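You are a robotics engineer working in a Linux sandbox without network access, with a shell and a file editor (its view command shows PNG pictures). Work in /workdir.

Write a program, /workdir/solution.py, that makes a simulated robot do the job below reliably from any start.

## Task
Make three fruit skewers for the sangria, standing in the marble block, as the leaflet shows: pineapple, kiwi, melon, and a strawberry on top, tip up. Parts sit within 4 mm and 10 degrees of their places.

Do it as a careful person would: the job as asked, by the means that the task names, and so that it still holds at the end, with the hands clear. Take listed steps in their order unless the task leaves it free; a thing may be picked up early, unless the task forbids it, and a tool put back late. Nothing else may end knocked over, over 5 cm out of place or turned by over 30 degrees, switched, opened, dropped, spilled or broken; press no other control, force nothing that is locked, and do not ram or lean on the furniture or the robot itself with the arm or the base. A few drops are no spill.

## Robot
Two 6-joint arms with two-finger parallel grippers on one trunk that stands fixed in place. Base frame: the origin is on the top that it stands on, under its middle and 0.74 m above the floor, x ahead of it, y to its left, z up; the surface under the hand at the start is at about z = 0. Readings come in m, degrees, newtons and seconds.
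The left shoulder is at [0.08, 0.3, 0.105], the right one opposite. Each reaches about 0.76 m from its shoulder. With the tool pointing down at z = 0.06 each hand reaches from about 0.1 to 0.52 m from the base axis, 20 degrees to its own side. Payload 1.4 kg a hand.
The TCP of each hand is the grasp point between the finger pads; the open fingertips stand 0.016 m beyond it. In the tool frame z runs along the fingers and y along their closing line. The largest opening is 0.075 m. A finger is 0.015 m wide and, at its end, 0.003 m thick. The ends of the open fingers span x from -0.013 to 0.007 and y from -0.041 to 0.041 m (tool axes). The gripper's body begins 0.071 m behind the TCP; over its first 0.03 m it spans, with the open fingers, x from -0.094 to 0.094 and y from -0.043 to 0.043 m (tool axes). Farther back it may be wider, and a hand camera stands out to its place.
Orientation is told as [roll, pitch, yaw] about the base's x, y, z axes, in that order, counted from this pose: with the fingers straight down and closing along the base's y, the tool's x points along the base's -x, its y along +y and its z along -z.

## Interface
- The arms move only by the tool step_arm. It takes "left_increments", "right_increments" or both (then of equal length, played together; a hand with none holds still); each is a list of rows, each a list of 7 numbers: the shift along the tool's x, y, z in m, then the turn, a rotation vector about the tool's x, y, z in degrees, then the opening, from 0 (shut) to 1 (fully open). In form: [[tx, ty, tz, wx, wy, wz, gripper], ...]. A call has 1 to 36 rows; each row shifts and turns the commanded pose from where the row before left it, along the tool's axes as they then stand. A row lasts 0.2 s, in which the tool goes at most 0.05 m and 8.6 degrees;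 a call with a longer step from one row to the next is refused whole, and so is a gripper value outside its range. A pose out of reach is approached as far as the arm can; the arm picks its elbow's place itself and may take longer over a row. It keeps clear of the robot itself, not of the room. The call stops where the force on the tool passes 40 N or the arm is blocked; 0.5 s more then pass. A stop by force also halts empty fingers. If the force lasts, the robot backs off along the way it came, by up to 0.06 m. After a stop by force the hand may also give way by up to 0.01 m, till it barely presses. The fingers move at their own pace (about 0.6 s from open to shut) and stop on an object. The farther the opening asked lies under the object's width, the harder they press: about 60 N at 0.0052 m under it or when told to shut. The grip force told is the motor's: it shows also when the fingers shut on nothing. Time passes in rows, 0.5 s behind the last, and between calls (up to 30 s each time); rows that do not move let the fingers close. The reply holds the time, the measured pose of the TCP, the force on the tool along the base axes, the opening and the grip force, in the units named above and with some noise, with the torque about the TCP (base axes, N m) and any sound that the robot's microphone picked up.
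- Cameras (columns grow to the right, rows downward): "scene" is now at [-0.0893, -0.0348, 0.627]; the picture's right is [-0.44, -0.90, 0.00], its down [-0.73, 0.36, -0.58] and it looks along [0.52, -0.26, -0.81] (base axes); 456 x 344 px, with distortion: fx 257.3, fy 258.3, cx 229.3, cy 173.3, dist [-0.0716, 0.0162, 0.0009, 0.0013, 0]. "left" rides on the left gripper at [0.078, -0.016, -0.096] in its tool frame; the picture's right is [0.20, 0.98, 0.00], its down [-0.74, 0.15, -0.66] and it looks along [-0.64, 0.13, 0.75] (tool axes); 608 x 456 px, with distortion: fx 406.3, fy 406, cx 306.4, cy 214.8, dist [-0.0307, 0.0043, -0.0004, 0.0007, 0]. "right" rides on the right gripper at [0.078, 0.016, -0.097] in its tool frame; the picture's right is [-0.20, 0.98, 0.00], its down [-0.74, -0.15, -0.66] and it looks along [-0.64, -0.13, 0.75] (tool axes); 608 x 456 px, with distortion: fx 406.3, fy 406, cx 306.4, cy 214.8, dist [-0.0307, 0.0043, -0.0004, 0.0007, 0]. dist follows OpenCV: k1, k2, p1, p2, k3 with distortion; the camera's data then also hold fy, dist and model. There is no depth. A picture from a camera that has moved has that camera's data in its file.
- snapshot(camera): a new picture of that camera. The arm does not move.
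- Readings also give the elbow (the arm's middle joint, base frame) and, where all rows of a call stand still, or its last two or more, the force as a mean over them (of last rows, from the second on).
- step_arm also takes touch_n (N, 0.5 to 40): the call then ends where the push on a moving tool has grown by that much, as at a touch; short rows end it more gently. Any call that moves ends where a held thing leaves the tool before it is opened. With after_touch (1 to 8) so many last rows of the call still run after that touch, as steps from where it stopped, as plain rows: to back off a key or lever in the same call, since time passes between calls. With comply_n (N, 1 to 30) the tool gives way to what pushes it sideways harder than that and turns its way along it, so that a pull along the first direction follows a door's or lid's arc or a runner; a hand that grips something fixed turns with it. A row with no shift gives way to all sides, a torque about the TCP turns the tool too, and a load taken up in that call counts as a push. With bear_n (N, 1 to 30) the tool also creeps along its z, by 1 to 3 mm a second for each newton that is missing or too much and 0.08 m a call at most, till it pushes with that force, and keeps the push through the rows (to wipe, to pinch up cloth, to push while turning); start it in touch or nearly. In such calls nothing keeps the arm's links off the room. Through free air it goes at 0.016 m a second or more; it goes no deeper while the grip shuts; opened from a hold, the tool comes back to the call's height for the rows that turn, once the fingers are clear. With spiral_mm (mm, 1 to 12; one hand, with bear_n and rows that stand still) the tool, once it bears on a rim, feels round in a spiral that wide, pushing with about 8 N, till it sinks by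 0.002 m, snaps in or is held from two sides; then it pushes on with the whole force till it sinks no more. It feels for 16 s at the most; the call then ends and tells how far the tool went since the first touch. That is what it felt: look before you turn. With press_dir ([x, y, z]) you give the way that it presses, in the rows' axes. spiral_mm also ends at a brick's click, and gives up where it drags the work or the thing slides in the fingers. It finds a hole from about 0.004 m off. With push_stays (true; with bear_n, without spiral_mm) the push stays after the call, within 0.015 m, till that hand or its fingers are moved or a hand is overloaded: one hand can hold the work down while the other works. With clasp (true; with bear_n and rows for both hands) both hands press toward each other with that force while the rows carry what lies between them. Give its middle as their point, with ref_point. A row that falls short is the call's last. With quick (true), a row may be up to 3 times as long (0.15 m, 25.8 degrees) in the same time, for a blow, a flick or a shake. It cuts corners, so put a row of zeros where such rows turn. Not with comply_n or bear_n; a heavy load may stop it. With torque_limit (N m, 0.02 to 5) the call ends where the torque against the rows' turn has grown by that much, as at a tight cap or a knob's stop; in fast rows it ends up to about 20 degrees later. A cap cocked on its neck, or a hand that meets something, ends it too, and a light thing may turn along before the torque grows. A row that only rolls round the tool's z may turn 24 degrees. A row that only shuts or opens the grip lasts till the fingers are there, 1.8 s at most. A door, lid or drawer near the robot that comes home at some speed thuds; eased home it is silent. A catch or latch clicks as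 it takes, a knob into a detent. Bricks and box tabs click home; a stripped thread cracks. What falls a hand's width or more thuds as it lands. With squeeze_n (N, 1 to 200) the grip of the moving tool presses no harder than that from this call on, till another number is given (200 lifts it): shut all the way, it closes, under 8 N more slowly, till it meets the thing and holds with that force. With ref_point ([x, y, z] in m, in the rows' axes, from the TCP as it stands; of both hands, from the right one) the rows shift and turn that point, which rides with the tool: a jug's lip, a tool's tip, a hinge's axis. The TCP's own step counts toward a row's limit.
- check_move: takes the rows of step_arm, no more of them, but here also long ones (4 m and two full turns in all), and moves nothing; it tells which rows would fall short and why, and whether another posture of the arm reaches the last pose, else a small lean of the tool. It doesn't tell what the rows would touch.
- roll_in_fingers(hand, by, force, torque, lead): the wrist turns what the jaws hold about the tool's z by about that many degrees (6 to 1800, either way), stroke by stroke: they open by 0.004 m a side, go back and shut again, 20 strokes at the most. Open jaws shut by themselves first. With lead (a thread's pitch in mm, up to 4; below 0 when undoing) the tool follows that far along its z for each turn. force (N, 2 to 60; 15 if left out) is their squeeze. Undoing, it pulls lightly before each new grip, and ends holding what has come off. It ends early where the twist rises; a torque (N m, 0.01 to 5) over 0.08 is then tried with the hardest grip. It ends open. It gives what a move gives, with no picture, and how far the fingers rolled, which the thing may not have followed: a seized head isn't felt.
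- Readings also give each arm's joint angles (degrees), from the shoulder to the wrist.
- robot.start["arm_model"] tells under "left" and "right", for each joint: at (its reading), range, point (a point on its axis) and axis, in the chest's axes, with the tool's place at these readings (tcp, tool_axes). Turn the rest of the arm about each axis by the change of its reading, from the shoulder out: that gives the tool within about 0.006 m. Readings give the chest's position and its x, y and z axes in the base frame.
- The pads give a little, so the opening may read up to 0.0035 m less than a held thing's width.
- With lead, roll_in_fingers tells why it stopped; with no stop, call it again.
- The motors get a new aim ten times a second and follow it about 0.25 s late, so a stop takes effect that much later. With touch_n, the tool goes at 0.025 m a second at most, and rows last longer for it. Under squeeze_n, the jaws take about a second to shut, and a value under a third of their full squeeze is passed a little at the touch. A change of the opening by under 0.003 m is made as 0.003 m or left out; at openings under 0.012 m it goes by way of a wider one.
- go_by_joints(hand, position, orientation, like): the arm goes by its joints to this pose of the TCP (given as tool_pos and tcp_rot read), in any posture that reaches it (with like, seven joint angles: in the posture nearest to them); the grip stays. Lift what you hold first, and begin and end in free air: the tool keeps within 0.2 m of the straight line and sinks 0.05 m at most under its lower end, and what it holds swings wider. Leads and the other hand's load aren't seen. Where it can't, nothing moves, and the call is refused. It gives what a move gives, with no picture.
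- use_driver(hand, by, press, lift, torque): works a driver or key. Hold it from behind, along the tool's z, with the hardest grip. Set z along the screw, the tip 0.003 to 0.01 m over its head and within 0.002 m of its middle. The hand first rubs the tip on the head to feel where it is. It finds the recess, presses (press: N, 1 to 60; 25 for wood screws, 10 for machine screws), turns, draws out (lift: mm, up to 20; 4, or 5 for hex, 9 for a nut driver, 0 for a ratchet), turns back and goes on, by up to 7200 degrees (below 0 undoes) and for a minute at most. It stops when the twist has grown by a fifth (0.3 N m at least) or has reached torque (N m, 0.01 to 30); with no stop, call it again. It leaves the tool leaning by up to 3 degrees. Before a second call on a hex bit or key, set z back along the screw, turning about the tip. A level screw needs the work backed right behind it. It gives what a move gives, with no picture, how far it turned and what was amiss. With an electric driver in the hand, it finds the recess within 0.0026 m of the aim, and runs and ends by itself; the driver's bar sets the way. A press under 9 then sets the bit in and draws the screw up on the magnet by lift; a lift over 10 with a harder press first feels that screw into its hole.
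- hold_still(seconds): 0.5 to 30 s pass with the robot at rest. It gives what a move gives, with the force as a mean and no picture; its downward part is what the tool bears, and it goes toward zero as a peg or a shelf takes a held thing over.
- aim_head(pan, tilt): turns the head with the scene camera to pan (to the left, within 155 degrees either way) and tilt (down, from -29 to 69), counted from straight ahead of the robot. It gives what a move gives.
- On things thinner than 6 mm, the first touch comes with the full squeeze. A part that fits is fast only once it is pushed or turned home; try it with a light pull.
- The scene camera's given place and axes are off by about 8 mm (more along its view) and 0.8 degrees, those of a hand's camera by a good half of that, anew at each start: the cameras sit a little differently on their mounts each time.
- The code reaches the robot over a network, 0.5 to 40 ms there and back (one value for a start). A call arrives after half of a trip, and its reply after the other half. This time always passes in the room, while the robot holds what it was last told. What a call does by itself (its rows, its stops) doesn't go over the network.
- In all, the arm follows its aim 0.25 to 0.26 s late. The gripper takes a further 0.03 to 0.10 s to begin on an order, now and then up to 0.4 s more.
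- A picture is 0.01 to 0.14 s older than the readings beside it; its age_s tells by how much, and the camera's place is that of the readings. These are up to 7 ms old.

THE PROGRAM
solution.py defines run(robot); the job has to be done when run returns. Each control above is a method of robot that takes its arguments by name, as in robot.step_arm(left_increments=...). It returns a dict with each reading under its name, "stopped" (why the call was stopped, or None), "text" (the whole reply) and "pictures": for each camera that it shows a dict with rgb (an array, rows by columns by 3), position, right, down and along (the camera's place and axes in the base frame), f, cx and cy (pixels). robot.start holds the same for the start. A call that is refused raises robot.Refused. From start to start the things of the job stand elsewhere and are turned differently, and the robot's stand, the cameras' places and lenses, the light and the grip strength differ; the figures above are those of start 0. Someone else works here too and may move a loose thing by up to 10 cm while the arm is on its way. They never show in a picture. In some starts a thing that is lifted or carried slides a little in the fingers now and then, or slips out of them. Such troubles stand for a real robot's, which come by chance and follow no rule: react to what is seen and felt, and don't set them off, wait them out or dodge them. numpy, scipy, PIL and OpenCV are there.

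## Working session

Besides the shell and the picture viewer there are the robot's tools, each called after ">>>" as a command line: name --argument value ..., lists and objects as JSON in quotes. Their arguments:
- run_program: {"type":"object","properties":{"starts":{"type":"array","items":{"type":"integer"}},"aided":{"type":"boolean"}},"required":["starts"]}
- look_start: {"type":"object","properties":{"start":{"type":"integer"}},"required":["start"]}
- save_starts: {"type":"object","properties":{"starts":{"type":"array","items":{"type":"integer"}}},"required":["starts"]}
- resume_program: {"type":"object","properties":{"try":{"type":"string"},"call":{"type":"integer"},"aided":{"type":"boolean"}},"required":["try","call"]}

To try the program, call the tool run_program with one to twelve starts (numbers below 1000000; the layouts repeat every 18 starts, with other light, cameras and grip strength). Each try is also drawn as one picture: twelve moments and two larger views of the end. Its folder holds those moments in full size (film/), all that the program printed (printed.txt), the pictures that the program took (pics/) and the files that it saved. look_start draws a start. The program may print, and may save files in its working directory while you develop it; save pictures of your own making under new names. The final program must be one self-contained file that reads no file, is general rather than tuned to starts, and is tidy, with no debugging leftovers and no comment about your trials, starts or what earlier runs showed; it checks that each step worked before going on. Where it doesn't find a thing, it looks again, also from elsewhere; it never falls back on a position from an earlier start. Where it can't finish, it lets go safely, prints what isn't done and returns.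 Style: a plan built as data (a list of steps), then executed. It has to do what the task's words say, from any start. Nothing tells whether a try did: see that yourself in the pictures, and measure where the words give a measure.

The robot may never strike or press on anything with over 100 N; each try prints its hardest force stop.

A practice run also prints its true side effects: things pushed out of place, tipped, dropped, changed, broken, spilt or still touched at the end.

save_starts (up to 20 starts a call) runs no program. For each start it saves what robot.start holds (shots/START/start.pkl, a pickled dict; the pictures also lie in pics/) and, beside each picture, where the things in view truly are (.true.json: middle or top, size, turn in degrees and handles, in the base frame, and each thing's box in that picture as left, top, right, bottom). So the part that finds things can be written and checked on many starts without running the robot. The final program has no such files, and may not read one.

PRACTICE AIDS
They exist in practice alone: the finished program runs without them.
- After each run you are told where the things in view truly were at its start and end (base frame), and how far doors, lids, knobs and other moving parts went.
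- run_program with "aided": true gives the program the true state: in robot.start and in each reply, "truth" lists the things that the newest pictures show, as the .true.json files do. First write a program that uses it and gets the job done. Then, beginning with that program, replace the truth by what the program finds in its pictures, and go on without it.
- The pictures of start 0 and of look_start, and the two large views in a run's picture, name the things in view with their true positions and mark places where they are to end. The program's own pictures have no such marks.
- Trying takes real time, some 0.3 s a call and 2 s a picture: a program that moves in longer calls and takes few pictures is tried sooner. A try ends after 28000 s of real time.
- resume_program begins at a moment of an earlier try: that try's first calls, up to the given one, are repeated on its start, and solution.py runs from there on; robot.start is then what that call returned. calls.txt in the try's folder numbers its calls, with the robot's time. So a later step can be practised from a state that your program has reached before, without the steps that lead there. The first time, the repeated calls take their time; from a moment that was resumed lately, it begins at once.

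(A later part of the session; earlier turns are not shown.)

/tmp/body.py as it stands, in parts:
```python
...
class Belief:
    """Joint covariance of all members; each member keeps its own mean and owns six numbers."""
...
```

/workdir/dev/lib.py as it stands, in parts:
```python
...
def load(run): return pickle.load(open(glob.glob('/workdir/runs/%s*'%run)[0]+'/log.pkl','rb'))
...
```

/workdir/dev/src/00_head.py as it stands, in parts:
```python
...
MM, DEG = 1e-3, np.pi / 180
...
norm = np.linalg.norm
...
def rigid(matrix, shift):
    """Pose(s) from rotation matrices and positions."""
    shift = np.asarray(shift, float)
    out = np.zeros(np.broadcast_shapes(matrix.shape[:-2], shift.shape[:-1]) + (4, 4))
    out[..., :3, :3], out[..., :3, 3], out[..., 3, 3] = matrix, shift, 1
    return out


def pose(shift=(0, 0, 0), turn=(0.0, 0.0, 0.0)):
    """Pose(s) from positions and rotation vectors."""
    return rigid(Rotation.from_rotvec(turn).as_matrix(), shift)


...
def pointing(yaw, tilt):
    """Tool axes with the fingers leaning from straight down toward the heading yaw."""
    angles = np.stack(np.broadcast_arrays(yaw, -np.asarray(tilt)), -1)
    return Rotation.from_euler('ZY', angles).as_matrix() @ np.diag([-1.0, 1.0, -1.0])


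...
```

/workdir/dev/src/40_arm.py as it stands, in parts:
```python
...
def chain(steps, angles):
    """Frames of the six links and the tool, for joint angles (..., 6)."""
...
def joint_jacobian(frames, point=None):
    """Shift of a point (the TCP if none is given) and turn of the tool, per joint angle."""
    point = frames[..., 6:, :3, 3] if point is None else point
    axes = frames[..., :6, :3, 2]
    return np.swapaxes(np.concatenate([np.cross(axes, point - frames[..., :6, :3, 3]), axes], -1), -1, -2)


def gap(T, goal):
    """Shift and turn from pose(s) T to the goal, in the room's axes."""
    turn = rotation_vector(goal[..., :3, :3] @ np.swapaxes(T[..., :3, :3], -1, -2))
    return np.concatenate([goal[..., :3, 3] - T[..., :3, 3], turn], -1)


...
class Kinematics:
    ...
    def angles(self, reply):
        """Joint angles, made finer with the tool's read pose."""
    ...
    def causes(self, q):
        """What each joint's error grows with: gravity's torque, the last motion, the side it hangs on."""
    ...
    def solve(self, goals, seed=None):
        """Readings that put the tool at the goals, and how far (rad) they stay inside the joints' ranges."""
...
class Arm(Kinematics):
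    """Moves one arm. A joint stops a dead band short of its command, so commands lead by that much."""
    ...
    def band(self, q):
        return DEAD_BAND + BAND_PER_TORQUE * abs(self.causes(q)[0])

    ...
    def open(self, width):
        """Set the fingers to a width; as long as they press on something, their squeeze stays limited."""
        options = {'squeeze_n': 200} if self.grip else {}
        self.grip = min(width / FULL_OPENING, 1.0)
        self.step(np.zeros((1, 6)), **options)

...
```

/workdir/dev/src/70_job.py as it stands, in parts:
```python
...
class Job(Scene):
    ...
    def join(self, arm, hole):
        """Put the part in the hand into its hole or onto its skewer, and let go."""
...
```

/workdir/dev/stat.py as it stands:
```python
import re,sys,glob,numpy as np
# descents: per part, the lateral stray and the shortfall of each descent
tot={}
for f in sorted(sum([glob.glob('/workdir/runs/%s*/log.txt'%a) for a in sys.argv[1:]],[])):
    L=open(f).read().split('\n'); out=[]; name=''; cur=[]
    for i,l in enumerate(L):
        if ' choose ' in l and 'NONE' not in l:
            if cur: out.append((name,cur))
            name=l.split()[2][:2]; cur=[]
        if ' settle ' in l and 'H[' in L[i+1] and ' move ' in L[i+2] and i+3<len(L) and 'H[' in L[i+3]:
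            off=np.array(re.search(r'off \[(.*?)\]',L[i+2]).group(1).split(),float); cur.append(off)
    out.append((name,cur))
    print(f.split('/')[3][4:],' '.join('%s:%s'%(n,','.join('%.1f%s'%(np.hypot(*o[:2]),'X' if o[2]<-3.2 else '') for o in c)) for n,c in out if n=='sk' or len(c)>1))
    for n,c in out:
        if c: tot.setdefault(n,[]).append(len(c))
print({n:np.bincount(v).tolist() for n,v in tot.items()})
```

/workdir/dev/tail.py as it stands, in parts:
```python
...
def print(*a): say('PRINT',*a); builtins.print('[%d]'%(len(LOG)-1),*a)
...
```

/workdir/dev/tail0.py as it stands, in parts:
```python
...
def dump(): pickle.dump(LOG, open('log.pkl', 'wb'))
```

View /workdir/v/a.png

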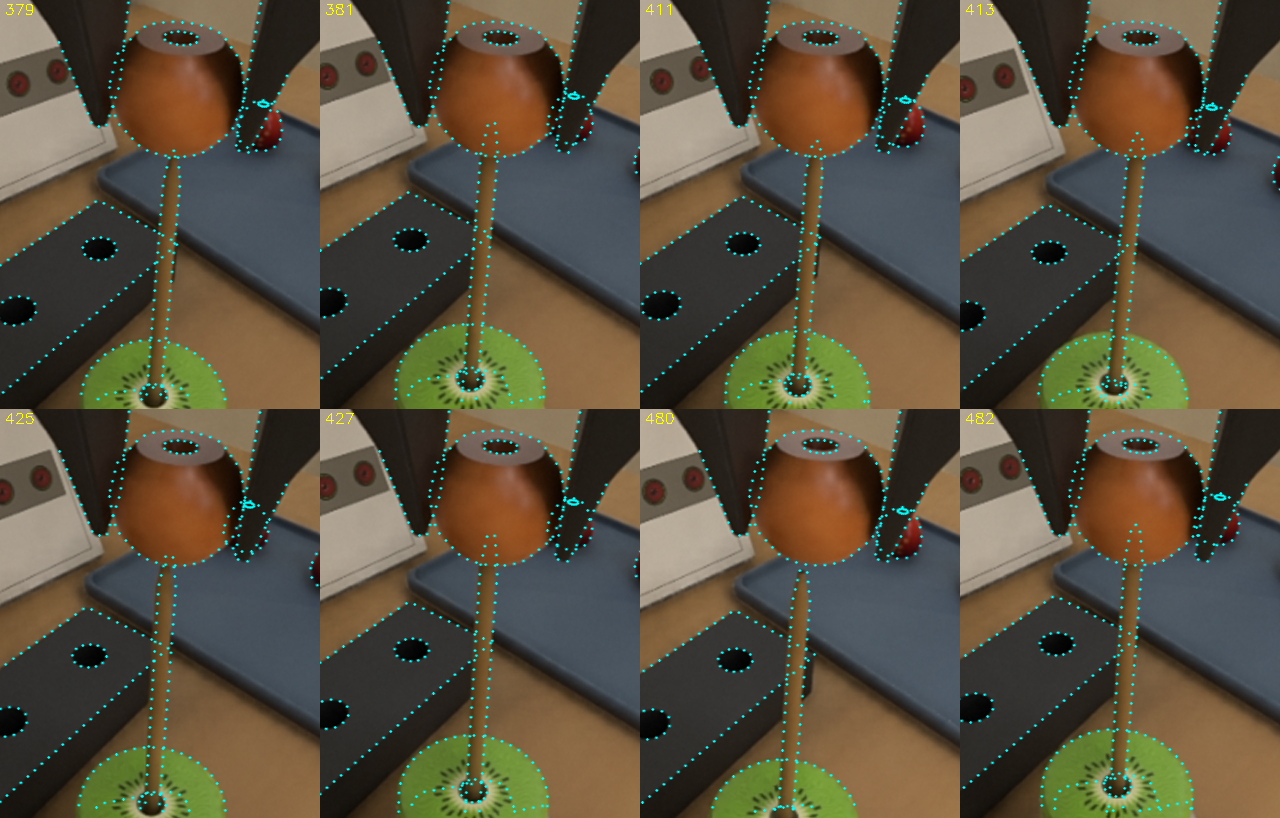

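```bash
cd /workdir && cat > dev/bands.py <<'E'
exec(open('/workdir/dev/lib.py').read())
# true dead band per joint from reversals, against the model's
def analyse(run):
    L=pickle.load(open(run+'/log.pkl','rb')); start=L[0][2]; out={}
    for side in ('right','left'):
        class R: pass
        R.start=start; a=Arm(R,Belief(),side); C=None; rec=[]; qprev=a.q; c=a.q
        for n,(name,k,o) in enumerate(L):
            if name=='go_by_joints' and k['hand']==side:
                C=rigid(Rotation.from_euler('xyz',k['orientation'],degrees=True).as_matrix()@pointing(0,0),k['position']); rec.append(None)
            if name=='step_arm' and side+'_increments' in k and C is not None:
                q=a.angles(o); cs=[c]
                for r in k[side+'_increments']:
                    C=C@pose(r[:3],np.radians(r[3:6]))
                    for _ in range(5):
                        f=chain(a.steps,c-a.zero); c=c+np.linalg.solve(joint_jacobian(f),gap(f[6],C))
                    cs.append(c)
                small=abs(q-qprev).max()<12*DEG
                d=np.diff(cs,axis=0); mono=(abs(abs(d).sum(0)-abs(d.sum(0)))<.1*DEG)
                rec.append((np.sign(q-qprev)*(abs(q-qprev)>.25*DEG)*mono,c-q,a.band(q),abs(a.causes(q)[0]),n) if small else None); qprev=q
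        obs=[[] for _ in range(6)]; last=[None]*6
        for r in rec:
            if r is None: last=[None]*6; continue
            for j in range(6):
                if r[0][j]:
                    if last[j] and last[j][0]==-r[0][j]: obs[j].append(((r[1][j]-last[j][1])*r[0][j]/2/DEG,r[2][j]/DEG,r[3][j]))
                    last[j]=(r[0][j],r[1][j])
        out[side]=obs
    return out
if __name__=='__main__':
  ALL={}
  for run in sorted(sum([glob.glob('/workdir/runs/%s*'%a) for a in sys.argv[1:]],[])):
    ALL[run]=analyse(run)
    for side,obs in ALL[run].items():
        if len(obs[1])>4: print(run[-8:],side[0],'  '.join('%.2f±%.2f(%2d)'%(np.median([a/b for a,b,_ in o]),np.std([a-b*np.median([a/b for a,b,_ in o]) for a,b,_ in o]),len(o)) if o else '      -      ' for o in obs))
  pickle.dump(ALL,open('/tmp/bands.pkl','wb'))
E
python3 dev/bands.py 025 022
```

```text
start100 r 0.40±0.12(18)  0.93±0.13(40)  0.96±0.20(23)  1.02±0.20(29)  0.53±0.10(34)  0.79±0.16(38)
start101 r 0.61±0.10(18)  0.89±0.11(31)  0.92±0.18(30)  0.81±0.13(26)  0.48±0.10(22)  0.81±0.13(31)
start102 r 0.39±0.14( 5)  0.90±0.08(13)  0.74±0.20(24)  0.74±0.18(23)  0.90±0.11(14)  0.96±0.09(21)
start102 l       -        1.11±0.14( 5)  0.81±0.10( 2)  0.79±0.06( 2)  0.48±0.07( 2)  1.07±0.09( 7)
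start103 r 0.55±0.10(16)  0.87±0.08(27)  1.03±0.10(19)  0.92±0.17(22)  0.52±0.10(26)  1.12±0.09(25)
start104 l 0.50±0.16(20)  0.85±0.10(13)  0.90±0.16(16)  0.75±0.19(24)  0.48±0.06(13)  0.94±0.11(26)
start105 r 0.80±0.15(19)  0.86±0.11(24)  1.02±0.09(19)  0.80±0.16(22)  0.57±0.10(33)  0.88±0.17(30)
start106 r 0.51±0.19(13)  1.02±0.10(28)  0.91±0.13(19)  1.21±0.19(21)  0.59±0.10(20)  0.90±0.16(25)
start107 r 0.49±0.15(16)  0.88±0.12(23)  0.86±0.15(22)  0.91±0.13(24)  0.47±0.13(27)  0.82±0.13(25)
start117 r 0.52±0.09(12)  0.93±0.09(26)  0.91±0.25(17)  0.86±0.14(19)  0.50±0.11(22)  0.74±0.11(19)
start117 l 0.55±0.08( 5)  0.76±0.09( 9)  0.98±0.17(11)  0.97±0.10(12)  0.65±0.09(10)  0.91±0.11(11)
_start97 r 0.39±0.21(19)  0.99±0.12(27)  0.92±0.17(28)  1.02±0.18(29)  0.54±0.18(33)  0.79±0.19(38)
_start98 r 0.51±0.15(15)  0.97±0.10(22)  1.00±0.17(19)  0.87±0.16(22)  0.60±0.14(14)  0.75±0.13(37)
_start99 r 0.29±0.00( 2)  0.93±0.08(16)  0.95±0.12(10)  1.13±0.13(15)  0.57±0.10(18)  0.79±0.09( 8)
_start99 l 0.46±0.04( 3)  0.85±0.14(18)  1.05±0.24(18)  1.03±0.20(11)  0.51±0.09(15)  0.82±0.09(18)
start108 r 0.32±0.10(11)  0.89±0.12(28)  0.80±0.13(24)  1.11±0.16(24)  0.50±0.10(30)  1.13±0.12(25)
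start109 r 0.36±0.20(16)  0.93±0.10(26)  0.89±0.10(20)  1.03±0.14(21)  0.45±0.19(26)  0.86±0.11(34)
start110 r 0.12±0.23(27)  0.86±0.17(36)  0.97±0.26(34)  0.88±0.21(29)  0.65±0.12(20)  0.68±0.15(51)
start111 r 0.43±0.13(11)  0.88±0.16(17)  0.89±0.16(15)  0.54±0.14(23)  0.65±0.08(16)  0.61±0.12(33)
start112 r 0.35±0.34(24)  0.97±0.11(39)  0.83±0.12(25)  0.90±0.14(25)  0.62±0.18(30)  0.82±0.22(37)
start113 r 0.74±0.09( 8)  0.93±0.09(27)  0.79±0.16(21)  0.86±0.18(20)  0.58±0.11(34)  0.80±0.11(43)
start114 r 0.49±0.23(16)  1.03±0.09(25)  0.95±0.14(19)  0.97±0.17(23)  0.50±0.16(17)  0.68±0.22(26)
start115 r 0.45±0.17(13)  0.90±0.10(29)  0.90±0.16(18)  1.13±0.15(21)  0.60±0.11(16)  0.97±0.13(22)
start116 r -0.05±0.24(16)  0.92±0.14(25)  0.88±0.18(20)  0.88±0.18(23)  0.58±0.13(21)  0.75±0.19(30)
start118 r 0.82±0.22( 5)  0.86±0.16(27)  0.85±0.11(19)  0.79±0.18(26)  0.56±0.09(25)  0.73±0.15(36)
start119 r 0.46±0.12(14)  0.97±0.14(30)  0.79±0.18(21)  0.80±0.16(24)  0.51±0.08(32)  1.12±0.12(22)
start120 r 0.13±0.09( 5)  0.82±0.20(25)  0.76±0.17(24)  0.84±0.17(18)  0.67±0.10(10)  1.12±0.12(31)
start120 l 0.72±0.09( 2)  0.89±0.20(27)  0.83±0.40(33)  0.27±0.33(20)  0.58±0.08(26)  1.02±0.10(38)
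```

>>> run_program --starts '[1001,1002,1003,1004,1005,1006,1007,1008,1009,1010,1011,1017]'

```text
start 1001: the program ran to its end; ended at 779 s after 480 calls; force stops 0; side effects: none; picture: runs/026_start1001/film.png
truly, at the start (base frame, m): marble skewer block middle [0.277, -0.34, 0.016], turned 8.0 degrees; skewer middle [0.444, -0.299, 0.086], turned -80.0 degrees; pineapple chunk middle [0.181, -0.111, 0.015], turned 120.0 degrees; kiwi round middle [0.365, -0.528, 0.013], turned 82.0 degrees; melon ball middle [0.343, -0.126, 0.017], turned 86.0 degrees; hulled strawberry middle [0.367, -0.604, 0.021], turned 48.0 degrees; skewer middle [0.447, -0.363, 0.086], turned -81.0 degrees; pineapple chunk middle [0.21, -0.181, 0.015], turned 52.0 degrees; kiwi round middle [0.437, -0.526, 0.013], turned 14.0 degrees; melon ball middle [0.248, -0.083, 0.017], turned 18.0 degrees; hulled strawberry middle [0.439, -0.602, 0.021], turned -20.0 degrees; skewer middle [0.463, -0.407, 0.086], turned -80.0 degrees; pineapple chunk middle [0.293, -0.53, 0.015], turned -37.0 degrees; kiwi round middle [0.314, -0.055, 0.013], turned -33.0 degrees; melon ball middle [0.295, -0.606, 0.017], turned -71.0 degrees; hulled strawberry middle [0.277, -0.153, 0.021], turned -67.0 degrees
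truly, at the end (base frame, m): marble skewer block middle [0.277, -0.34, 0.016], turned 8.0 degrees; pineapple chunk middle [0.352, -0.328, 0.067], turned 99.0 degrees; kiwi round middle [0.203, -0.351, 0.085], turned 130.0 degrees; melon ball middle [0.203, -0.35, 0.104], turned 28.0 degrees; hulled strawberry middle [0.202, -0.35, 0.132], turned 63.0 degrees; pineapple chunk middle [0.277, -0.341, 0.067], turned 101.0 degrees; kiwi round middle [0.278, -0.339, 0.085], turned 49.0 degrees; melon ball middle [0.278, -0.34, 0.104], turned -71.0 degrees; hulled strawberry middle [0.353, -0.329, 0.132], turned 5.0 degrees; pineapple chunk middle [0.203, -0.35, 0.067], turned 7.0 degrees; kiwi round middle [0.352, -0.328, 0.085], turned -58.0 degrees; melon ball middle [0.351, -0.329, 0.104], turned -43.0 degrees; hulled strawberry middle [0.278, -0.341, 0.132], turned -98.0 degrees
[260] kiwi 3: the kiwi is not where it was thought to be
[480] All three skewers are made.

start 1002: the program ran to its end; ended at 926 s after 511 calls; force stops 0; side effects: none; picture: runs/026_start1002/film.png
truly, at the start (base frame, m): marble skewer block middle [0.204, -0.046, 0.016], turned -33.0 degrees; skewer middle [0.367, -0.057, 0.086], turned -83.0 degrees; pineapple chunk middle [0.202, 0.202, 0.015], turned 125.0 degrees; kiwi round middle [0.337, -0.27, 0.013], turned 80.0 degrees; melon ball middle [0.365, 0.203, 0.017], turned 91.0 degrees; hulled strawberry middle [0.338, -0.346, 0.021], turned 46.0 degrees; skewer middle [0.374, -0.112, 0.086], turned -83.0 degrees; pineapple chunk middle [0.238, 0.135, 0.015], turned 57.0 degrees; kiwi round middle [0.409, -0.269, 0.013], turned 12.0 degrees; melon ball middle [0.266, 0.236, 0.017], turned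 23.0 degrees; hulled strawberry middle [0.41, -0.345, 0.021], turned -22.0 degrees; skewer middle [0.38, -0.167, 0.086], turned -83.0 degrees; pineapple chunk middle [0.265, -0.27, 0.015], turned -39.0 degrees; kiwi round middle [0.329, 0.27, 0.013], turned -28.0 degrees; melon ball middle [0.266, -0.346, 0.017], turned -73.0 degrees; hulled strawberry middle [0.302, 0.169, 0.021], turned -62.0 degrees
truly, at the end (base frame, m): marble skewer block middle [0.204, -0.046, 0.016], turned -33.0 degrees; skewer middle [0.267, -0.086, 0.09], turned -75.0 degrees; kiwi round middle [0.267, -0.087, 0.085], turned 128.0 degrees; melon ball middle [0.266, -0.086, 0.104], turned 42.0 degrees; hulled strawberry middle [0.267, -0.086, 0.132], turned 108.0 degrees; skewer middle [0.204, -0.046, 0.09], turned -118.0 degrees; pineapple chunk middle [0.204, -0.046, 0.067], turned 146.0 degrees; kiwi round middle [0.205, -0.046, 0.085], turned 74.0 degrees; melon ball middle [0.14, -0.005, 0.104], turned 15.0 degrees; hulled strawberry middle [0.204, -0.046, 0.132], turned 36.0 degrees; skewer middle [0.141, -0.005, 0.09], turned -24.0 degrees; pineapple chunk middle [0.267, -0.086, 0.067], turned 57.0 degrees; kiwi round middle [0.14, -0.005, 0.085], turned -83.0 degrees; melon ball middle [0.204, -0.045, 0.104], turned -48.0 degrees; hulled strawberry middle [0.14, -0.005, 0.132], turned -52.0 degrees
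[511] All three skewers are made.

start 1003: the program ran to its end; ended at 766 s after 496 calls; force stops 0; side effects: none; picture: runs/026_start1003/film.png
truly, at the start (base frame, m): marble skewer block middle [0.265, -0.296, 0.016], turned -51.0 degrees; skewer middle [0.423, -0.256, 0.086], turned -77.0 degrees; pineapple chunk middle [0.227, -0.008, 0.015], turned 85.0 degrees; kiwi round middle [0.323, -0.538, 0.013], turned 99.0 degrees; melon ball middle [0.352, -0.112, 0.017], turned 51.0 degrees; hulled strawberry middle [0.348, -0.61, 0.021], turned 65.0 degrees; skewer middle [0.435, -0.309, 0.086], turned -77.0 degrees; pineapple chunk middle [0.212, -0.082, 0.015], turned 17.0 degrees; kiwi round middle [0.391, -0.515, 0.013], turned 31.0 degrees; melon ball middle [0.298, -0.023, 0.017], turned -17.0 degrees; hulled strawberry middle [0.416, -0.586, 0.021], turned -3.0 degrees; skewer middle [0.447, -0.363, 0.086], turned -77.0 degrees; pineapple chunk middle [0.255, -0.562, 0.015], turned -20.0 degrees; kiwi round middle [0.368, -0.038, 0.013], turned -68.0 degrees; melon ball middle [0.28, -0.634, 0.017], turned -54.0 degrees; hulled strawberry middle [0.282, -0.097, 0.021], turned -102.0 degrees
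truly, at the end (base frame, m): marble skewer block middle [0.265, -0.296, 0.016], turned -51.0 degrees; kiwi round middle [0.266, -0.296, 0.085], turned 142.0 degrees; melon ball middle [0.265, -0.295, 0.104], turned 38.0 degrees; hulled strawberry middle [0.219, -0.239, 0.132], turned 131.0 degrees; kiwi round middle [0.313, -0.355, 0.085], turned 42.0 degrees; melon ball middle [0.311, -0.355, 0.104], turned -78.0 degrees; hulled strawberry middle [0.265, -0.296, 0.132], turned 20.0 degrees; kiwi round middle [0.218, -0.237, 0.085], turned -76.0 degrees; melon ball middle [0.217, -0.238, 0.104], turned -5.0 degrees; hulled strawberry middle [0.312, -0.353, 0.132], turned -146.0 degrees
[361] melon 3: the melon is not where it was thought to be
[496] All three skewers are made.

start 1004: the program ran to its end; ended at 776 s after 482 calls; force stops 0; side effects: none; picture: runs/026_start1004/film.png
truly, at the start (base frame, m): marble skewer block middle [0.299, 0.183, 0.016], turned 178.0 degrees; skewer middle [0.487, 0.174, 0.086], turned -96.0 degrees; kiwi round middle [0.37, -0.12, 0.013], turned 89.0 degrees; melon ball middle [0.366, 0.37, 0.017], turned 86.0 degrees; hulled strawberry middle [0.381, -0.196, 0.021], turned 55.0 degrees; skewer middle [0.482, 0.12, 0.086], turned -96.0 degrees; pineapple chunk middle [0.233, 0.314, 0.015], turned 52.0 degrees; kiwi round middle [0.441, -0.11, 0.013], turned 21.0 degrees; hulled strawberry middle [0.452, -0.185, 0.021], turned -13.0 degrees; skewer middle [0.476, 0.065, 0.086], turned -96.0 degrees; pineapple chunk middle [0.298, -0.131, 0.015], turned -30.0 degrees; kiwi round middle [0.336, 0.44, 0.013], turned -33.0 degrees; melon ball middle [0.31, -0.206, 0.017], turned -64.0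 degrees; hulled strawberry middle [0.299, 0.342, 0.021], turned -67.0 degrees; fruit plate middle [0.284, 0.377, 0.006], turned -67.0 degrees; fruit plate middle [0.375, -0.158, 0.006], turned -81.0 degrees
truly, at the end (base frame, m): marble skewer block middle [0.299, 0.183, 0.016], turned 178.0 degrees; skewer middle [0.375, 0.181, 0.09], turned -109.0 degrees; pineapple chunk middle [0.224, 0.186, 0.067], turned -5.0 degrees; kiwi round middle [0.3, 0.184, 0.085], turned 98.0 degrees; melon ball middle [0.375, 0.18, 0.104], turned 51.0 degrees; hulled strawberry middle [0.3, 0.184, 0.132], turned 67.0 degrees; skewer middle [0.3, 0.183, 0.09], turned -94.0 degrees; pineapple chunk middle [0.299, 0.183, 0.067], turned -3.0 degrees; kiwi round middle [0.224, 0.185, 0.085], turned 31.0 degrees; melon ball middle [0.226, 0.185, 0.104], turned -94.0 degrees; hulled strawberry middle [0.224, 0.186, 0.132], turned 5.0 degrees; skewer middle [0.225, 0.185, 0.09], turned -132.0 degrees; pineapple chunk middle [0.375, 0.181, 0.067], turned -2.0 degrees; kiwi round middle [0.374, 0.181, 0.085], turned -73.0 degrees; melon ball middle [0.3, 0.184, 0.104], turned -16.0 degrees; hulled strawberry middle [0.376, 0.18, 0.132], turned -120.0 degrees
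[482] All three skewers are made.

start 1005: the program ran to its end; ended at 969 s after 552 calls; force stops 0; side effects: none; picture: runs/026_start1005/film.png
truly, at the start (base frame, m): marble skewer block middle [0.237, -0.244, 0.016], turned 154.0 degrees; skewer middle [0.454, -0.102, 0.086], turned -105.0 degrees; pineapple chunk middle [0.167, -0.009, 0.015], turned 97.0 degrees; kiwi round middle [0.275, -0.493, 0.013], turned 65.0 degrees; melon ball middle [0.31, -0.086, 0.017], turned 63.0 degrees; hulled strawberry middle [0.255, -0.567, 0.021], turned 31.0 degrees; skewer middle [0.44, -0.155, 0.086], turned -105.0 degrees; pineapple chunk middle [0.166, -0.085, 0.015], turned 29.0 degrees; melon ball middle [0.239, -0.01, 0.017], turned -5.0 degrees; hulled strawberry middle [0.324, -0.585, 0.021], turned -37.0 degrees; skewer middle [0.426, -0.208, 0.086], turned -105.0 degrees; pineapple chunk middle [0.205, -0.475, 0.015], turned -54.0 degrees; kiwi round middle [0.311, -0.01, 0.013], turned -56.0 degrees; melon ball middle [0.185, -0.548, 0.017], turned -88.0 degrees; hulled strawberry middle [0.238, -0.086, 0.021], turned -90.0 degrees; pale cork middle [0.427, 0.31, 0.016], turned -2.0 degrees
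truly, at the end (base frame, m): marble skewer block middle [0.237, -0.244, 0.016], turned 154.0 degrees; skewer middle [0.169, -0.211, 0.09], turned -117.0 degrees; pineapple chunk middle [0.305, -0.278, 0.067], turned -28.0 degrees; kiwi round middle [0.169, -0.211, 0.085], turned 165.0 degrees; melon ball middle [0.237, -0.245, 0.104], turned 68.0 degrees; hulled strawberry middle [0.169, -0.211, 0.132], turned 124.0 degrees; skewer middle [0.237, -0.245, 0.09], turned 180.0 degrees; pineapple chunk middle [0.237, -0.244, 0.067], turned 63.0 degrees; kiwi round middle [0.305, -0.276, 0.085], turned 25.0 degrees; melon ball middle [0.305, -0.277, 0.104], turned -55.0 degrees; hulled strawberry middle [0.305, -0.277, 0.132], turned 13.0 degrees; skewer middle [0.305, -0.277, 0.09], turned -174.0 degrees; kiwi round middle [0.237, -0.246, 0.085], turned -77.0 degrees; melon ball middle [0.169, -0.211, 0.104], turned -17.0 degrees; hulled strawberry middle [0.237, -0.245, 0.132], turned -101.0 degrees
[552] All three skewers are made.

start 1006: the program ran to its end; ended at 766 s after 456 calls; force stops 0; side effects: none; picture: runs/026_start1006/film.png
truly, at the start (base frame, m): marble skewer block middle [0.239, -0.235, 0.016], turned -179.0 degrees; skewer middle [0.441, -0.22, 0.086], turned -88.0 degrees; pineapple chunk middle [0.231, -0.01, 0.015], turned 99.0 degrees; kiwi round middle [0.263, -0.42, 0.013], turned 60.0 degrees; melon ball middle [0.378, -0.082, 0.017], turned 65.0 degrees; hulled strawberry middle [0.236, -0.492, 0.021], turned 26.0 degrees; skewer middle [0.445, -0.287, 0.086], turned -89.0 degrees; pineapple chunk middle [0.234, -0.086, 0.015], turned 31.0 degrees; kiwi round middle [0.33, -0.445, 0.013], turned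 -8.0 degrees; melon ball middle [0.303, -0.008, 0.017], turned -3.0 degrees; hulled strawberry middle [0.304, -0.516, 0.021], turned -42.0 degrees; skewer middle [0.444, -0.33, 0.086], turned -88.0 degrees; pineapple chunk middle [0.195, -0.395, 0.015], turned -59.0 degrees; kiwi round middle [0.375, -0.006, 0.013], turned -54.0 degrees; hulled strawberry middle [0.306, -0.084, 0.021], turned -88.0 degrees; pale cork middle [0.427, 0.26, 0.016], turned -2.0 degrees
truly, at the end (base frame, m): marble skewer block middle [0.239, -0.235, 0.016], turned -179.0 degrees; pineapple chunk middle [0.313, -0.233, 0.067], turned 89.0 degrees; kiwi round middle [0.315, -0.232, 0.085], turned 93.0 degrees; melon ball middle [0.163, -0.236, 0.104], turned 58.0 degrees; hulled strawberry middle [0.239, -0.235, 0.132], turned 83.0 degrees; kiwi round middle [0.238, -0.235, 0.085], turned 39.0 degrees; melon ball middle [0.314, -0.232, 0.104], turned -47.0 degrees; hulled strawberry middle [0.165, -0.237, 0.132], turned 18.0 degrees; kiwi round middle [0.164, -0.236, 0.085], turned -31.0 degrees; melon ball middle [0.238, -0.235, 0.104], turned -65.0 degrees; hulled strawberry middle [0.314, -0.233, 0.132], turned -105.0 degrees
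[456] All three skewers are made.

start 1007: the program ran to its end; ended at 768 s after 462 calls; force stops 0; side effects: none; picture: runs/026_start1007/film.png
truly, at the start (base frame, m): marble skewer block middle [0.234, -0.405, 0.016], turned 179.0 degrees; skewer middle [0.44, -0.291, 0.086], turned -83.0 degrees; pineapple chunk middle [0.331, -0.066, 0.015], turned 93.0 degrees; kiwi round middle [0.36, -0.527, 0.013], turned 81.0 degrees; melon ball middle [0.469, -0.152, 0.017], turned 59.0 degrees; hulled strawberry middle [0.361, -0.603, 0.021], turned 47.0 degrees; skewer middle [0.447, -0.345, 0.086], turned -83.0 degrees; pineapple chunk middle [0.326, -0.142, 0.015], turned 25.0 degrees; kiwi round middle [0.432, -0.526, 0.013], turned 13.0 degrees; melon ball middle [0.403, -0.071, 0.017], turned -9.0 degrees; hulled strawberry middle [0.433, -0.602, 0.021], turned -21.0 degrees; skewer middle [0.454, -0.4, 0.086], turned -83.0 degrees; pineapple chunk middle [0.288, -0.528, 0.015], turned -38.0 degrees; kiwi round middle [0.475, -0.077, 0.013], turned -60.0 degrees; melon ball middle [0.289, -0.604, 0.017], turned -72.0 degrees; hulled strawberry middle [0.398, -0.147, 0.021], turned -94.0 degrees
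truly, at the end (base frame, m): marble skewer block middle [0.234, -0.405, 0.016], turned 179.0 degrees; kiwi round middle [0.234, -0.405, 0.085], turned 58.0 degrees; melon ball middle [0.159, -0.403, 0.104], turned -2.0 degrees; hulled strawberry middle [0.234, -0.405, 0.132], turned 51.0 degrees; pineapple chunk middle [0.159, -0.403, 0.067], turned -3.0 degrees; kiwi round middle [0.309, -0.407, 0.085], turned -2.0 degrees; melon ball middle [0.233, -0.405, 0.104], turned -90.0 degrees; hulled strawberry middle [0.159, -0.403, 0.132], turned -41.0 degrees; pineapple chunk middle [0.233, -0.407, 0.067], turned 85.0 degrees; kiwi round middle [0.159, -0.403, 0.085], turned -120.0 degrees; melon ball middle [0.309, -0.407, 0.104], turned -62.0 degrees; hulled strawberry middle [0.31, -0.407, 0.132], turned -141.0 degrees
[167] pineapple 3: the pineapple is not where it was thought to be
[462] All three skewers are made.

start 1008: the program ran to its end; ended at 740 s after 453 calls; force stops 0; side effects: none; picture: runs/026_start1008/film.png
truly, at the start (base frame, m): marble skewer block middle [0.341, -0.313, 0.016], turned 100.0 degrees; skewer middle [0.448, -0.267, 0.086], turned -90.0 degrees; pineapple chunk middle [0.192, -0.02, 0.015], turned 92.0 degrees; kiwi round middle [0.349, -0.55, 0.013], turned 97.0 degrees; melon ball middle [0.329, -0.108, 0.017], turned 58.0 degrees; hulled strawberry middle [0.371, -0.623, 0.021], turned 63.0 degrees; skewer middle [0.448, -0.322, 0.086], turned -90.0 degrees; pineapple chunk middle [0.186, -0.096, 0.015], turned 24.0 degrees; kiwi round middle [0.418, -0.529, 0.013], turned 29.0 degrees; melon ball middle [0.264, -0.027, 0.017], turned -10.0 degrees; hulled strawberry middle [0.44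, -0.602, 0.021], turned -5.0 degrees; skewer middle [0.448, -0.377, 0.086], turned -87.0 degrees; pineapple chunk middle [0.28, -0.571, 0.015], turned -22.0 degrees; kiwi round middle [0.336, -0.033, 0.013], turned -61.0 degrees; melon ball middle [0.302, -0.643, 0.017], turned -56.0 degrees; hulled strawberry middle [0.257, -0.102, 0.021], turned -95.0 degrees
truly, at the end (base frame, m): marble skewer block middle [0.341, -0.313, 0.016], turned 100.0 degrees; pineapple chunk middle [0.354, -0.387, 0.067], turned 13.0 degrees; kiwi round middle [0.327, -0.24, 0.085], turned 150.0 degrees; melon ball middle [0.341, -0.314, 0.104], turned 30.0 degrees; hulled strawberry middle [0.328, -0.239, 0.132], turned 121.0 degrees; pineapple chunk middle [0.341, -0.312, 0.067], turned 11.0 degrees; kiwi round middle [0.341, -0.313, 0.085], turned 49.0 degrees; melon ball middle [0.354, -0.386, 0.104], turned -81.0 degrees; hulled strawberry middle [0.341, -0.312, 0.132], turned 10.0 degrees; pineapple chunk middle [0.327, -0.24, 0.067], turned 9.0 degrees; kiwi round middle [0.354, -0.386, 0.085], turned -112.0 degrees; melon ball middle [0.327, -0.24, 0.104], turned 23.0 degrees; hulled strawberry middle [0.354, -0.387, 0.132], turned -156.0 degrees
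[453] All three skewers are made.

start 1009: the program ran to its end; ended at 794 s after 480 calls; force stops 0; side effects: none; picture: runs/026_start1009/film.png
truly, at the start (base frame, m): marble skewer block middle [0.263, -0.355, 0.016], turned -26.0 degrees; skewer middle [0.438, -0.27, 0.086], turned -76.0 degrees; pineapple chunk middle [0.172, -0.051, 0.015], turned 103.0 degrees; kiwi round middle [0.302, -0.55, 0.013], turned 89.0 degrees; melon ball middle [0.324, -0.11, 0.017], turned 69.0 degrees; hulled strawberry middle [0.314, -0.625, 0.021], turned 55.0 degrees; skewer middle [0.451, -0.323, 0.086], turned -76.0 degrees; pineapple chunk middle [0.181, -0.126, 0.015], turned 35.0 degrees; kiwi round middle [0.373, -0.538, 0.013], turned 21.0 degrees; melon ball middle [0.244, -0.043, 0.017], turned 1.0 degrees; hulled strawberry middle [0.385, -0.613, 0.021], turned -13.0 degrees; skewer middle [0.464, -0.377, 0.086], turned -76.0 degrees; pineapple chunk middle [0.231, -0.562, 0.015], turned -30.0 degrees; kiwi round middle [0.315, -0.035, 0.013], turned -50.0 degrees; melon ball middle [0.243, -0.637, 0.017], turned -64.0 degrees; hulled strawberry middle [0.252, -0.118, 0.021], turned -84.0 degrees
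truly, at the end (base frame, m): marble skewer block middle [0.263, -0.355, 0.016], turned -26.0 degrees; kiwi round middle [0.197, -0.323, 0.085], turned 116.0 degrees; melon ball middle [0.332, -0.39, 0.104], turned 16.0 degrees; hulled strawberry middle [0.196, -0.323, 0.132], turned 93.0 degrees; kiwi round middle [0.265, -0.356, 0.085], turned 43.0 degrees; melon ball middle [0.264, -0.356, 0.104], turned -79.0 degrees; hulled strawberry middle [0.264, -0.356, 0.132], turned -5.0 degrees; kiwi round middle [0.331, -0.388, 0.085], turned -113.0 degrees; melon ball middle [0.197, -0.322, 0.104], turned -53.0 degrees; hulled strawberry middle [0.331, -0.389, 0.132], turned -131.0 degrees
[480] All three skewers are made.

start 1010: the program ran to its end; ended at 760 s after 459 calls; force stops 0; side effects: none; picture: runs/026_start1010/film.png
truly, at the start (base frame, m): marble skewer block middle [0.24, -0.337, 0.016], turned 13.0 degrees; skewer middle [0.454, -0.174, 0.086], turned -105.0 degrees; pineapple chunk middle [0.169, -0.118, 0.015], turned 95.0 degrees; kiwi round middle [0.338, -0.509, 0.013], turned 53.0 degrees; melon ball middle [0.309, -0.199, 0.017], turned 61.0 degrees; hulled strawberry middle [0.303, -0.577, 0.021], turned 19.0 degrees; skewer middle [0.439, -0.227, 0.086], turned -105.0 degrees; pineapple chunk middle [0.165, -0.193, 0.015], turned 27.0 degrees; kiwi round middle [0.402, -0.542, 0.013], turned -15.0 degrees; melon ball middle [0.24, -0.121, 0.017], turned -7.0 degrees; hulled strawberry middle [0.368, -0.61, 0.021], turned -49.0 degrees; skewer middle [0.425, -0.28, 0.086], turned -105.0 degrees; pineapple chunk middle [0.274, -0.477, 0.015], turned -66.0 degrees; kiwi round middle [0.312, -0.124,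 0.013], turned -58.0 degrees; melon ball middle [0.239, -0.544, 0.017], turned -100.0 degrees; hulled strawberry middle [0.237, -0.196, 0.021], turned -92.0 degrees
truly, at the end (base frame, m): marble skewer block middle [0.24, -0.337, 0.016], turned 13.0 degrees; pineapple chunk middle [0.239, -0.337, 0.067], turned 103.0 degrees; kiwi round middle [0.313, -0.319, 0.085], turned 86.0 degrees; melon ball middle [0.313, -0.319, 0.104], turned 43.0 degrees; hulled strawberry middle [0.167, -0.354, 0.132], turned 31.0 degrees; kiwi round middle [0.167, -0.353, 0.085], turned -16.0 degrees; melon ball middle [0.24, -0.338, 0.104], turned -92.0 degrees; hulled strawberry middle [0.314, -0.32, 0.132], turned -10.0 degrees; kiwi round middle [0.24, -0.336, 0.085], turned -58.0 degrees; melon ball middle [0.166, -0.354, 0.104], turned -101.0 degrees; hulled strawberry middle [0.24, -0.338, 0.132], turned -88.0 degrees
[459] All three skewers are made.

start 1011: the program ran to its end; ended at 887 s after 509 calls; force stops 0; side effects: none; picture: runs/026_start1011/film.png
truly, at the start (base frame, m): marble skewer block middle [0.188, -0.065, 0.016], turned 141.0 degrees; skewer middle [0.388, -0.024, 0.086], turned -87.0 degrees; pineapple chunk middle [0.226, 0.298, 0.015], turned 70.0 degrees; kiwi round middle [0.324, -0.26, 0.013], turned 90.0 degrees; melon ball middle [0.319, 0.164, 0.017], turned 36.0 degrees; hulled strawberry middle [0.338, -0.334, 0.021], turned 56.0 degrees; skewer middle [0.392, -0.079, 0.086], turned -87.0 degrees; pineapple chunk middle [0.191, 0.23, 0.015], turned 2.0 degrees; kiwi round middle [0.395, -0.247, 0.013], turned 22.0 degrees; melon ball middle [0.29, 0.265, 0.017], turned -32.0 degrees; hulled strawberry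 middle [0.409, -0.322, 0.021], turned -12.0 degrees; skewer middle [0.395, -0.133, 0.086], turned -87.0 degrees; pineapple chunk middle [0.253, -0.272, 0.015], turned -29.0 degrees; kiwi round middle [0.354, 0.232, 0.013], turned -83.0 degrees; melon ball middle [0.267, -0.347, 0.017], turned -63.0 degrees; hulled strawberry middle [0.255, 0.197, 0.021], turned -117.0 degrees
truly, at the end (base frame, m): marble skewer block middle [0.188, -0.065, 0.016], turned 141.0 degrees; skewer middle [0.245, -0.113, 0.09], turned -49.0 degrees; pineapple chunk middle [0.246, -0.113, 0.067], turned 54.0 degrees; kiwi round middle [0.189, -0.065, 0.085], turned 98.0 degrees; melon ball middle [0.131, -0.016, 0.104], turned -14.0 degrees; hulled strawberry middle [0.188, -0.064, 0.132], turned 142.0 degrees; skewer middle [0.188, -0.065, 0.09], turned -94.0 degrees; pineapple chunk middle [0.188, -0.065, 0.067], turned -40.0 degrees; kiwi round middle [0.131, -0.016, 0.085], turned 92.0 degrees; melon ball middle [0.187, -0.065, 0.104], turned -128.0 degrees; hulled strawberry middle [0.246, -0.113, 0.132], turned 40.0 degrees; skewer middle [0.13, -0.017, 0.09], turned -98.0 degrees; pineapple chunk middle [0.13, -0.016, 0.067], turned 50.0 degrees; kiwi round middle [0.245, -0.112, 0.085], turned -129.0 degrees; melon ball middle [0.245, -0.112, 0.104], turned -50.0 degrees; hulled strawberry middle [0.13, -0.016, 0.132], turned -108.0 degrees
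[509] All three skewers are made.

start 1017: the program ran to its end; ended at 1084 s after 578 calls; force stops 0; side effects: none; picture: runs/026_start1017/film.png
truly, at the start (base frame, m): marble skewer block middle [0.275, -0.04, 0.016], turned 174.0 degrees; skewer middle [0.463, 0.034, 0.086], turned -92.0 degrees; pineapple chunk middle [0.227, 0.254, 0.015], turned 127.0 degrees; kiwi round middle [0.241, -0.248, 0.013], turned 85.0 degrees; melon ball middle [0.39, 0.26, 0.017], turned 93.0 degrees; hulled strawberry middle [0.248, -0.324, 0.021], turned 51.0 degrees; skewer middle [0.46, -0.021, 0.086], turned -92.0 degrees; pineapple chunk middle [0.265, 0.188, 0.015], turned 59.0 degrees; kiwi round middle [0.313, -0.242, 0.013], turned 17.0 degrees; melon ball middle [0.29, 0.29, 0.017], turned 25.0 degrees; hulled strawberry middle [0.319, -0.318, 0.021], turned -17.0 degrees; skewer middle [0.458, -0.076, 0.086], turned -92.0 degrees; pineapple chunk middle [0.169, -0.255, 0.015], turned -34.0 degrees; kiwi round middle [0.352, 0.326, 0.013], turned -26.0 degrees; melon ball middle [0.176, -0.331, 0.017], turned -68.0 degrees; hulled strawberry middle [0.328, 0.224, 0.021], turned -60.0 degrees
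truly, at the end (base frame, m): marble skewer block middle [0.275, -0.04, 0.016], turned 174.0 degrees; skewer middle [0.2, -0.032, 0.09], turned -123.0 degrees; pineapple chunk middle [0.349, -0.048, 0.067], turned 83.0 degrees; kiwi round middle [0.2, -0.033, 0.085], turned 83.0 degrees; melon ball middle [0.35, -0.046, 0.104], turned 40.0 degrees; hulled strawberry middle [0.2, -0.031, 0.132], turned 75.0 degrees; skewer middle [0.275, -0.039, 0.09], turned -108.0 degrees; pineapple chunk middle [0.275, -0.039, 0.067], turned 83.0 degrees; kiwi round middle [0.274, -0.04, 0.085], turned 73.0 degrees; melon ball middle [0.275, -0.038, 0.104], turned -48.0 degrees; hulled strawberry middle [0.349, -0.046, 0.132], turned 49.0 degrees; skewer middle [0.349, -0.047, 0.09], turned -127.0 degrees; pineapple chunk middle [0.201, -0.033, 0.067], turned -8.0 degrees; kiwi round middle [0.349, -0.047, 0.085], turned -90.0 degrees; melon ball middle [0.201, -0.032, 0.104], turned 41.0 degrees; hulled strawberry middle [0.276, -0.039, 0.132], turned -102.0 degrees
[154] pineapple 1: the pineapple is not where it was thought to be
[373] melon 2: the melon is not where it was thought to be
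[578] All three skewers are made.
```

```bash
cd /workdir && python3 dev/stat.py 026; grep -h astray runs/026_*/log.txt | sed 's/.*\[//;s/\]//' | awk '{d=sqrt($1*$1+$2*$2); if(d>m)m=d} END{print "max astray",m,NR}'; grep -c set_down runs/026_*/log.txt | tr '\n' ' '; grep -h STOPPED runs/02[56]_*/log.txt | head; grep -E "choose|set_down|PRINT|discover" runs/026_start1005/log.txt | cut -c1-140; python3 - <<'E'
import pickle,glob,numpy as np
for d in sorted(glob.glob('/workdir/runs/02[56]_*/log.pkl')):
    L=pickle.load(open(d,'rb')); print(round(max(np.linalg.norm(o[s+'_ft_force']) for _,_,o in L for s in('left','right') if s+'_ft_force' in o)),end=' ')
E
```

```text
start1001 sk:0.1 sk:0.9 sk:0.7X,0.9
start1002 sk:0.8 sk:0.4 sk:1.3
start1003 sk:2.4X,1.0 sk:1.8 sk:0.9
start1004 sk:0.5 sk:0.9 sk:0.4
start1005 sk:1.0X,1.0 sk:1.0X,0.6 sk:0.1X,0.4
start1006 sk:1.0 sk:0.3 sk:0.3
start1007 sk:1.0 sk:1.0 sk:1.1
start1008 sk:1.1 sk:0.7 sk:1.5
start1009 sk:1.0 sk:1.0 sk:1.8X,0.5
start1010 sk:0.2 sk:0.1 sk:0.7
start1011 sk:1.4 sk:1.4X,0.6 sk:0.3
start1017 sk:0.9 sk:1.3 sk:0.9
{'sk': [0, 29, 7], 'pi': [0, 36], 'ki': [0, 36], 'me': [0, 36], 'st': [0, 36]}
max astray 1.99249 36
runs/026_start1001/log.txt:0 runs/026_start1002/log.txt:0 runs/026_start1003/log.txt:0 runs/026_start1004/log.txt:0 runs/026_start1005/log.txt:0 runs/026_start1006/log.txt:0 runs/026_start1007/log.txt:0 runs/026_start1008/log.txt:0 runs/026_start1009/log.txt:0 runs/026_start1010/log.txt:0 runs/026_start1011/log.txt:0 runs/026_start1017/log.txt:1 29   discover pi 0.98/65 p1.0 c0 | pi 1.00/58 p1.0 c0 | ki 0.84/42 p1.0 c0 | me 0.98/43 p1.0 c1 | me 1.00/31 p1.0 c0 | st 0.91/51 p0.8 c0 | 
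31   discover pi 1.00/68 p0.9 c0 | ki 0.97/61 p0.9 c0 | ki 0.88/49 p0.9 c0 | st 0.92/48 p0.7 c0 | st 0.85/40 p0.7 c1 | [('pi', [184.0, -484.
33   discover  []
35   discover  []
37   discover  []
39   discover  []
57   discover  []
61   discover  []
66   discover  []
71   discover  []
73   discover me 1.00/51 p1.0 c1 | [('me', [165.0, -555.0])]
73 choose skewer hole 2 right at [ 411. -219.    6.] tilt 13 t=309s
110 choose skewer hole 1 right at [ 425. -166.    6.] tilt 23 t=401s
152 choose skewer hole 0 right at [ 441. -114.    6.] tilt 13 t=480s
190 choose pineapple hole 2 right at [155. -16.   6.] tilt 18 t=544s
223 choose pineapple hole 1 right at [153. -92.   6.] tilt 24 t=606s
251 choose pineapple hole 0 right at [ 185. -481.    5.] tilt 30 t=663s
275 choose kiwi hole 2 right at [ 323. -522.    5.] tilt 24 t=723s
310 choose kiwi hole 1 right at [299. -19.   5.] tilt 24 t=791s
338 choose kiwi hole 0 right at [ 254. -502.    5.] tilt 30 t=849s
366 choose melon hole 2 right at [227. -17.   6.] tilt 24 t=921s
392 choose melon hole 1 right at [298. -95.   6.] tilt 24 t=1003s
419 choose melon hole 0 right at [ 164. -555.    5.] tilt 30 t=1059s
446 choose strawberry hole 2 right at [ 301. -595.    4.] tilt 24 t=1166s
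481 choose strawberry hole 1 right at [226. -93.   5.] tilt 24 t=1291s
510 choose strawberry hole 0 right at [ 232. -575.    5.] tilt 30 t=1374s
552 PRINT All three skewers are made.
10 9 13 13 11 10 15 9 9 11 9 15 10 15 10 15 15 11 10 8 10 9 15 14 
```

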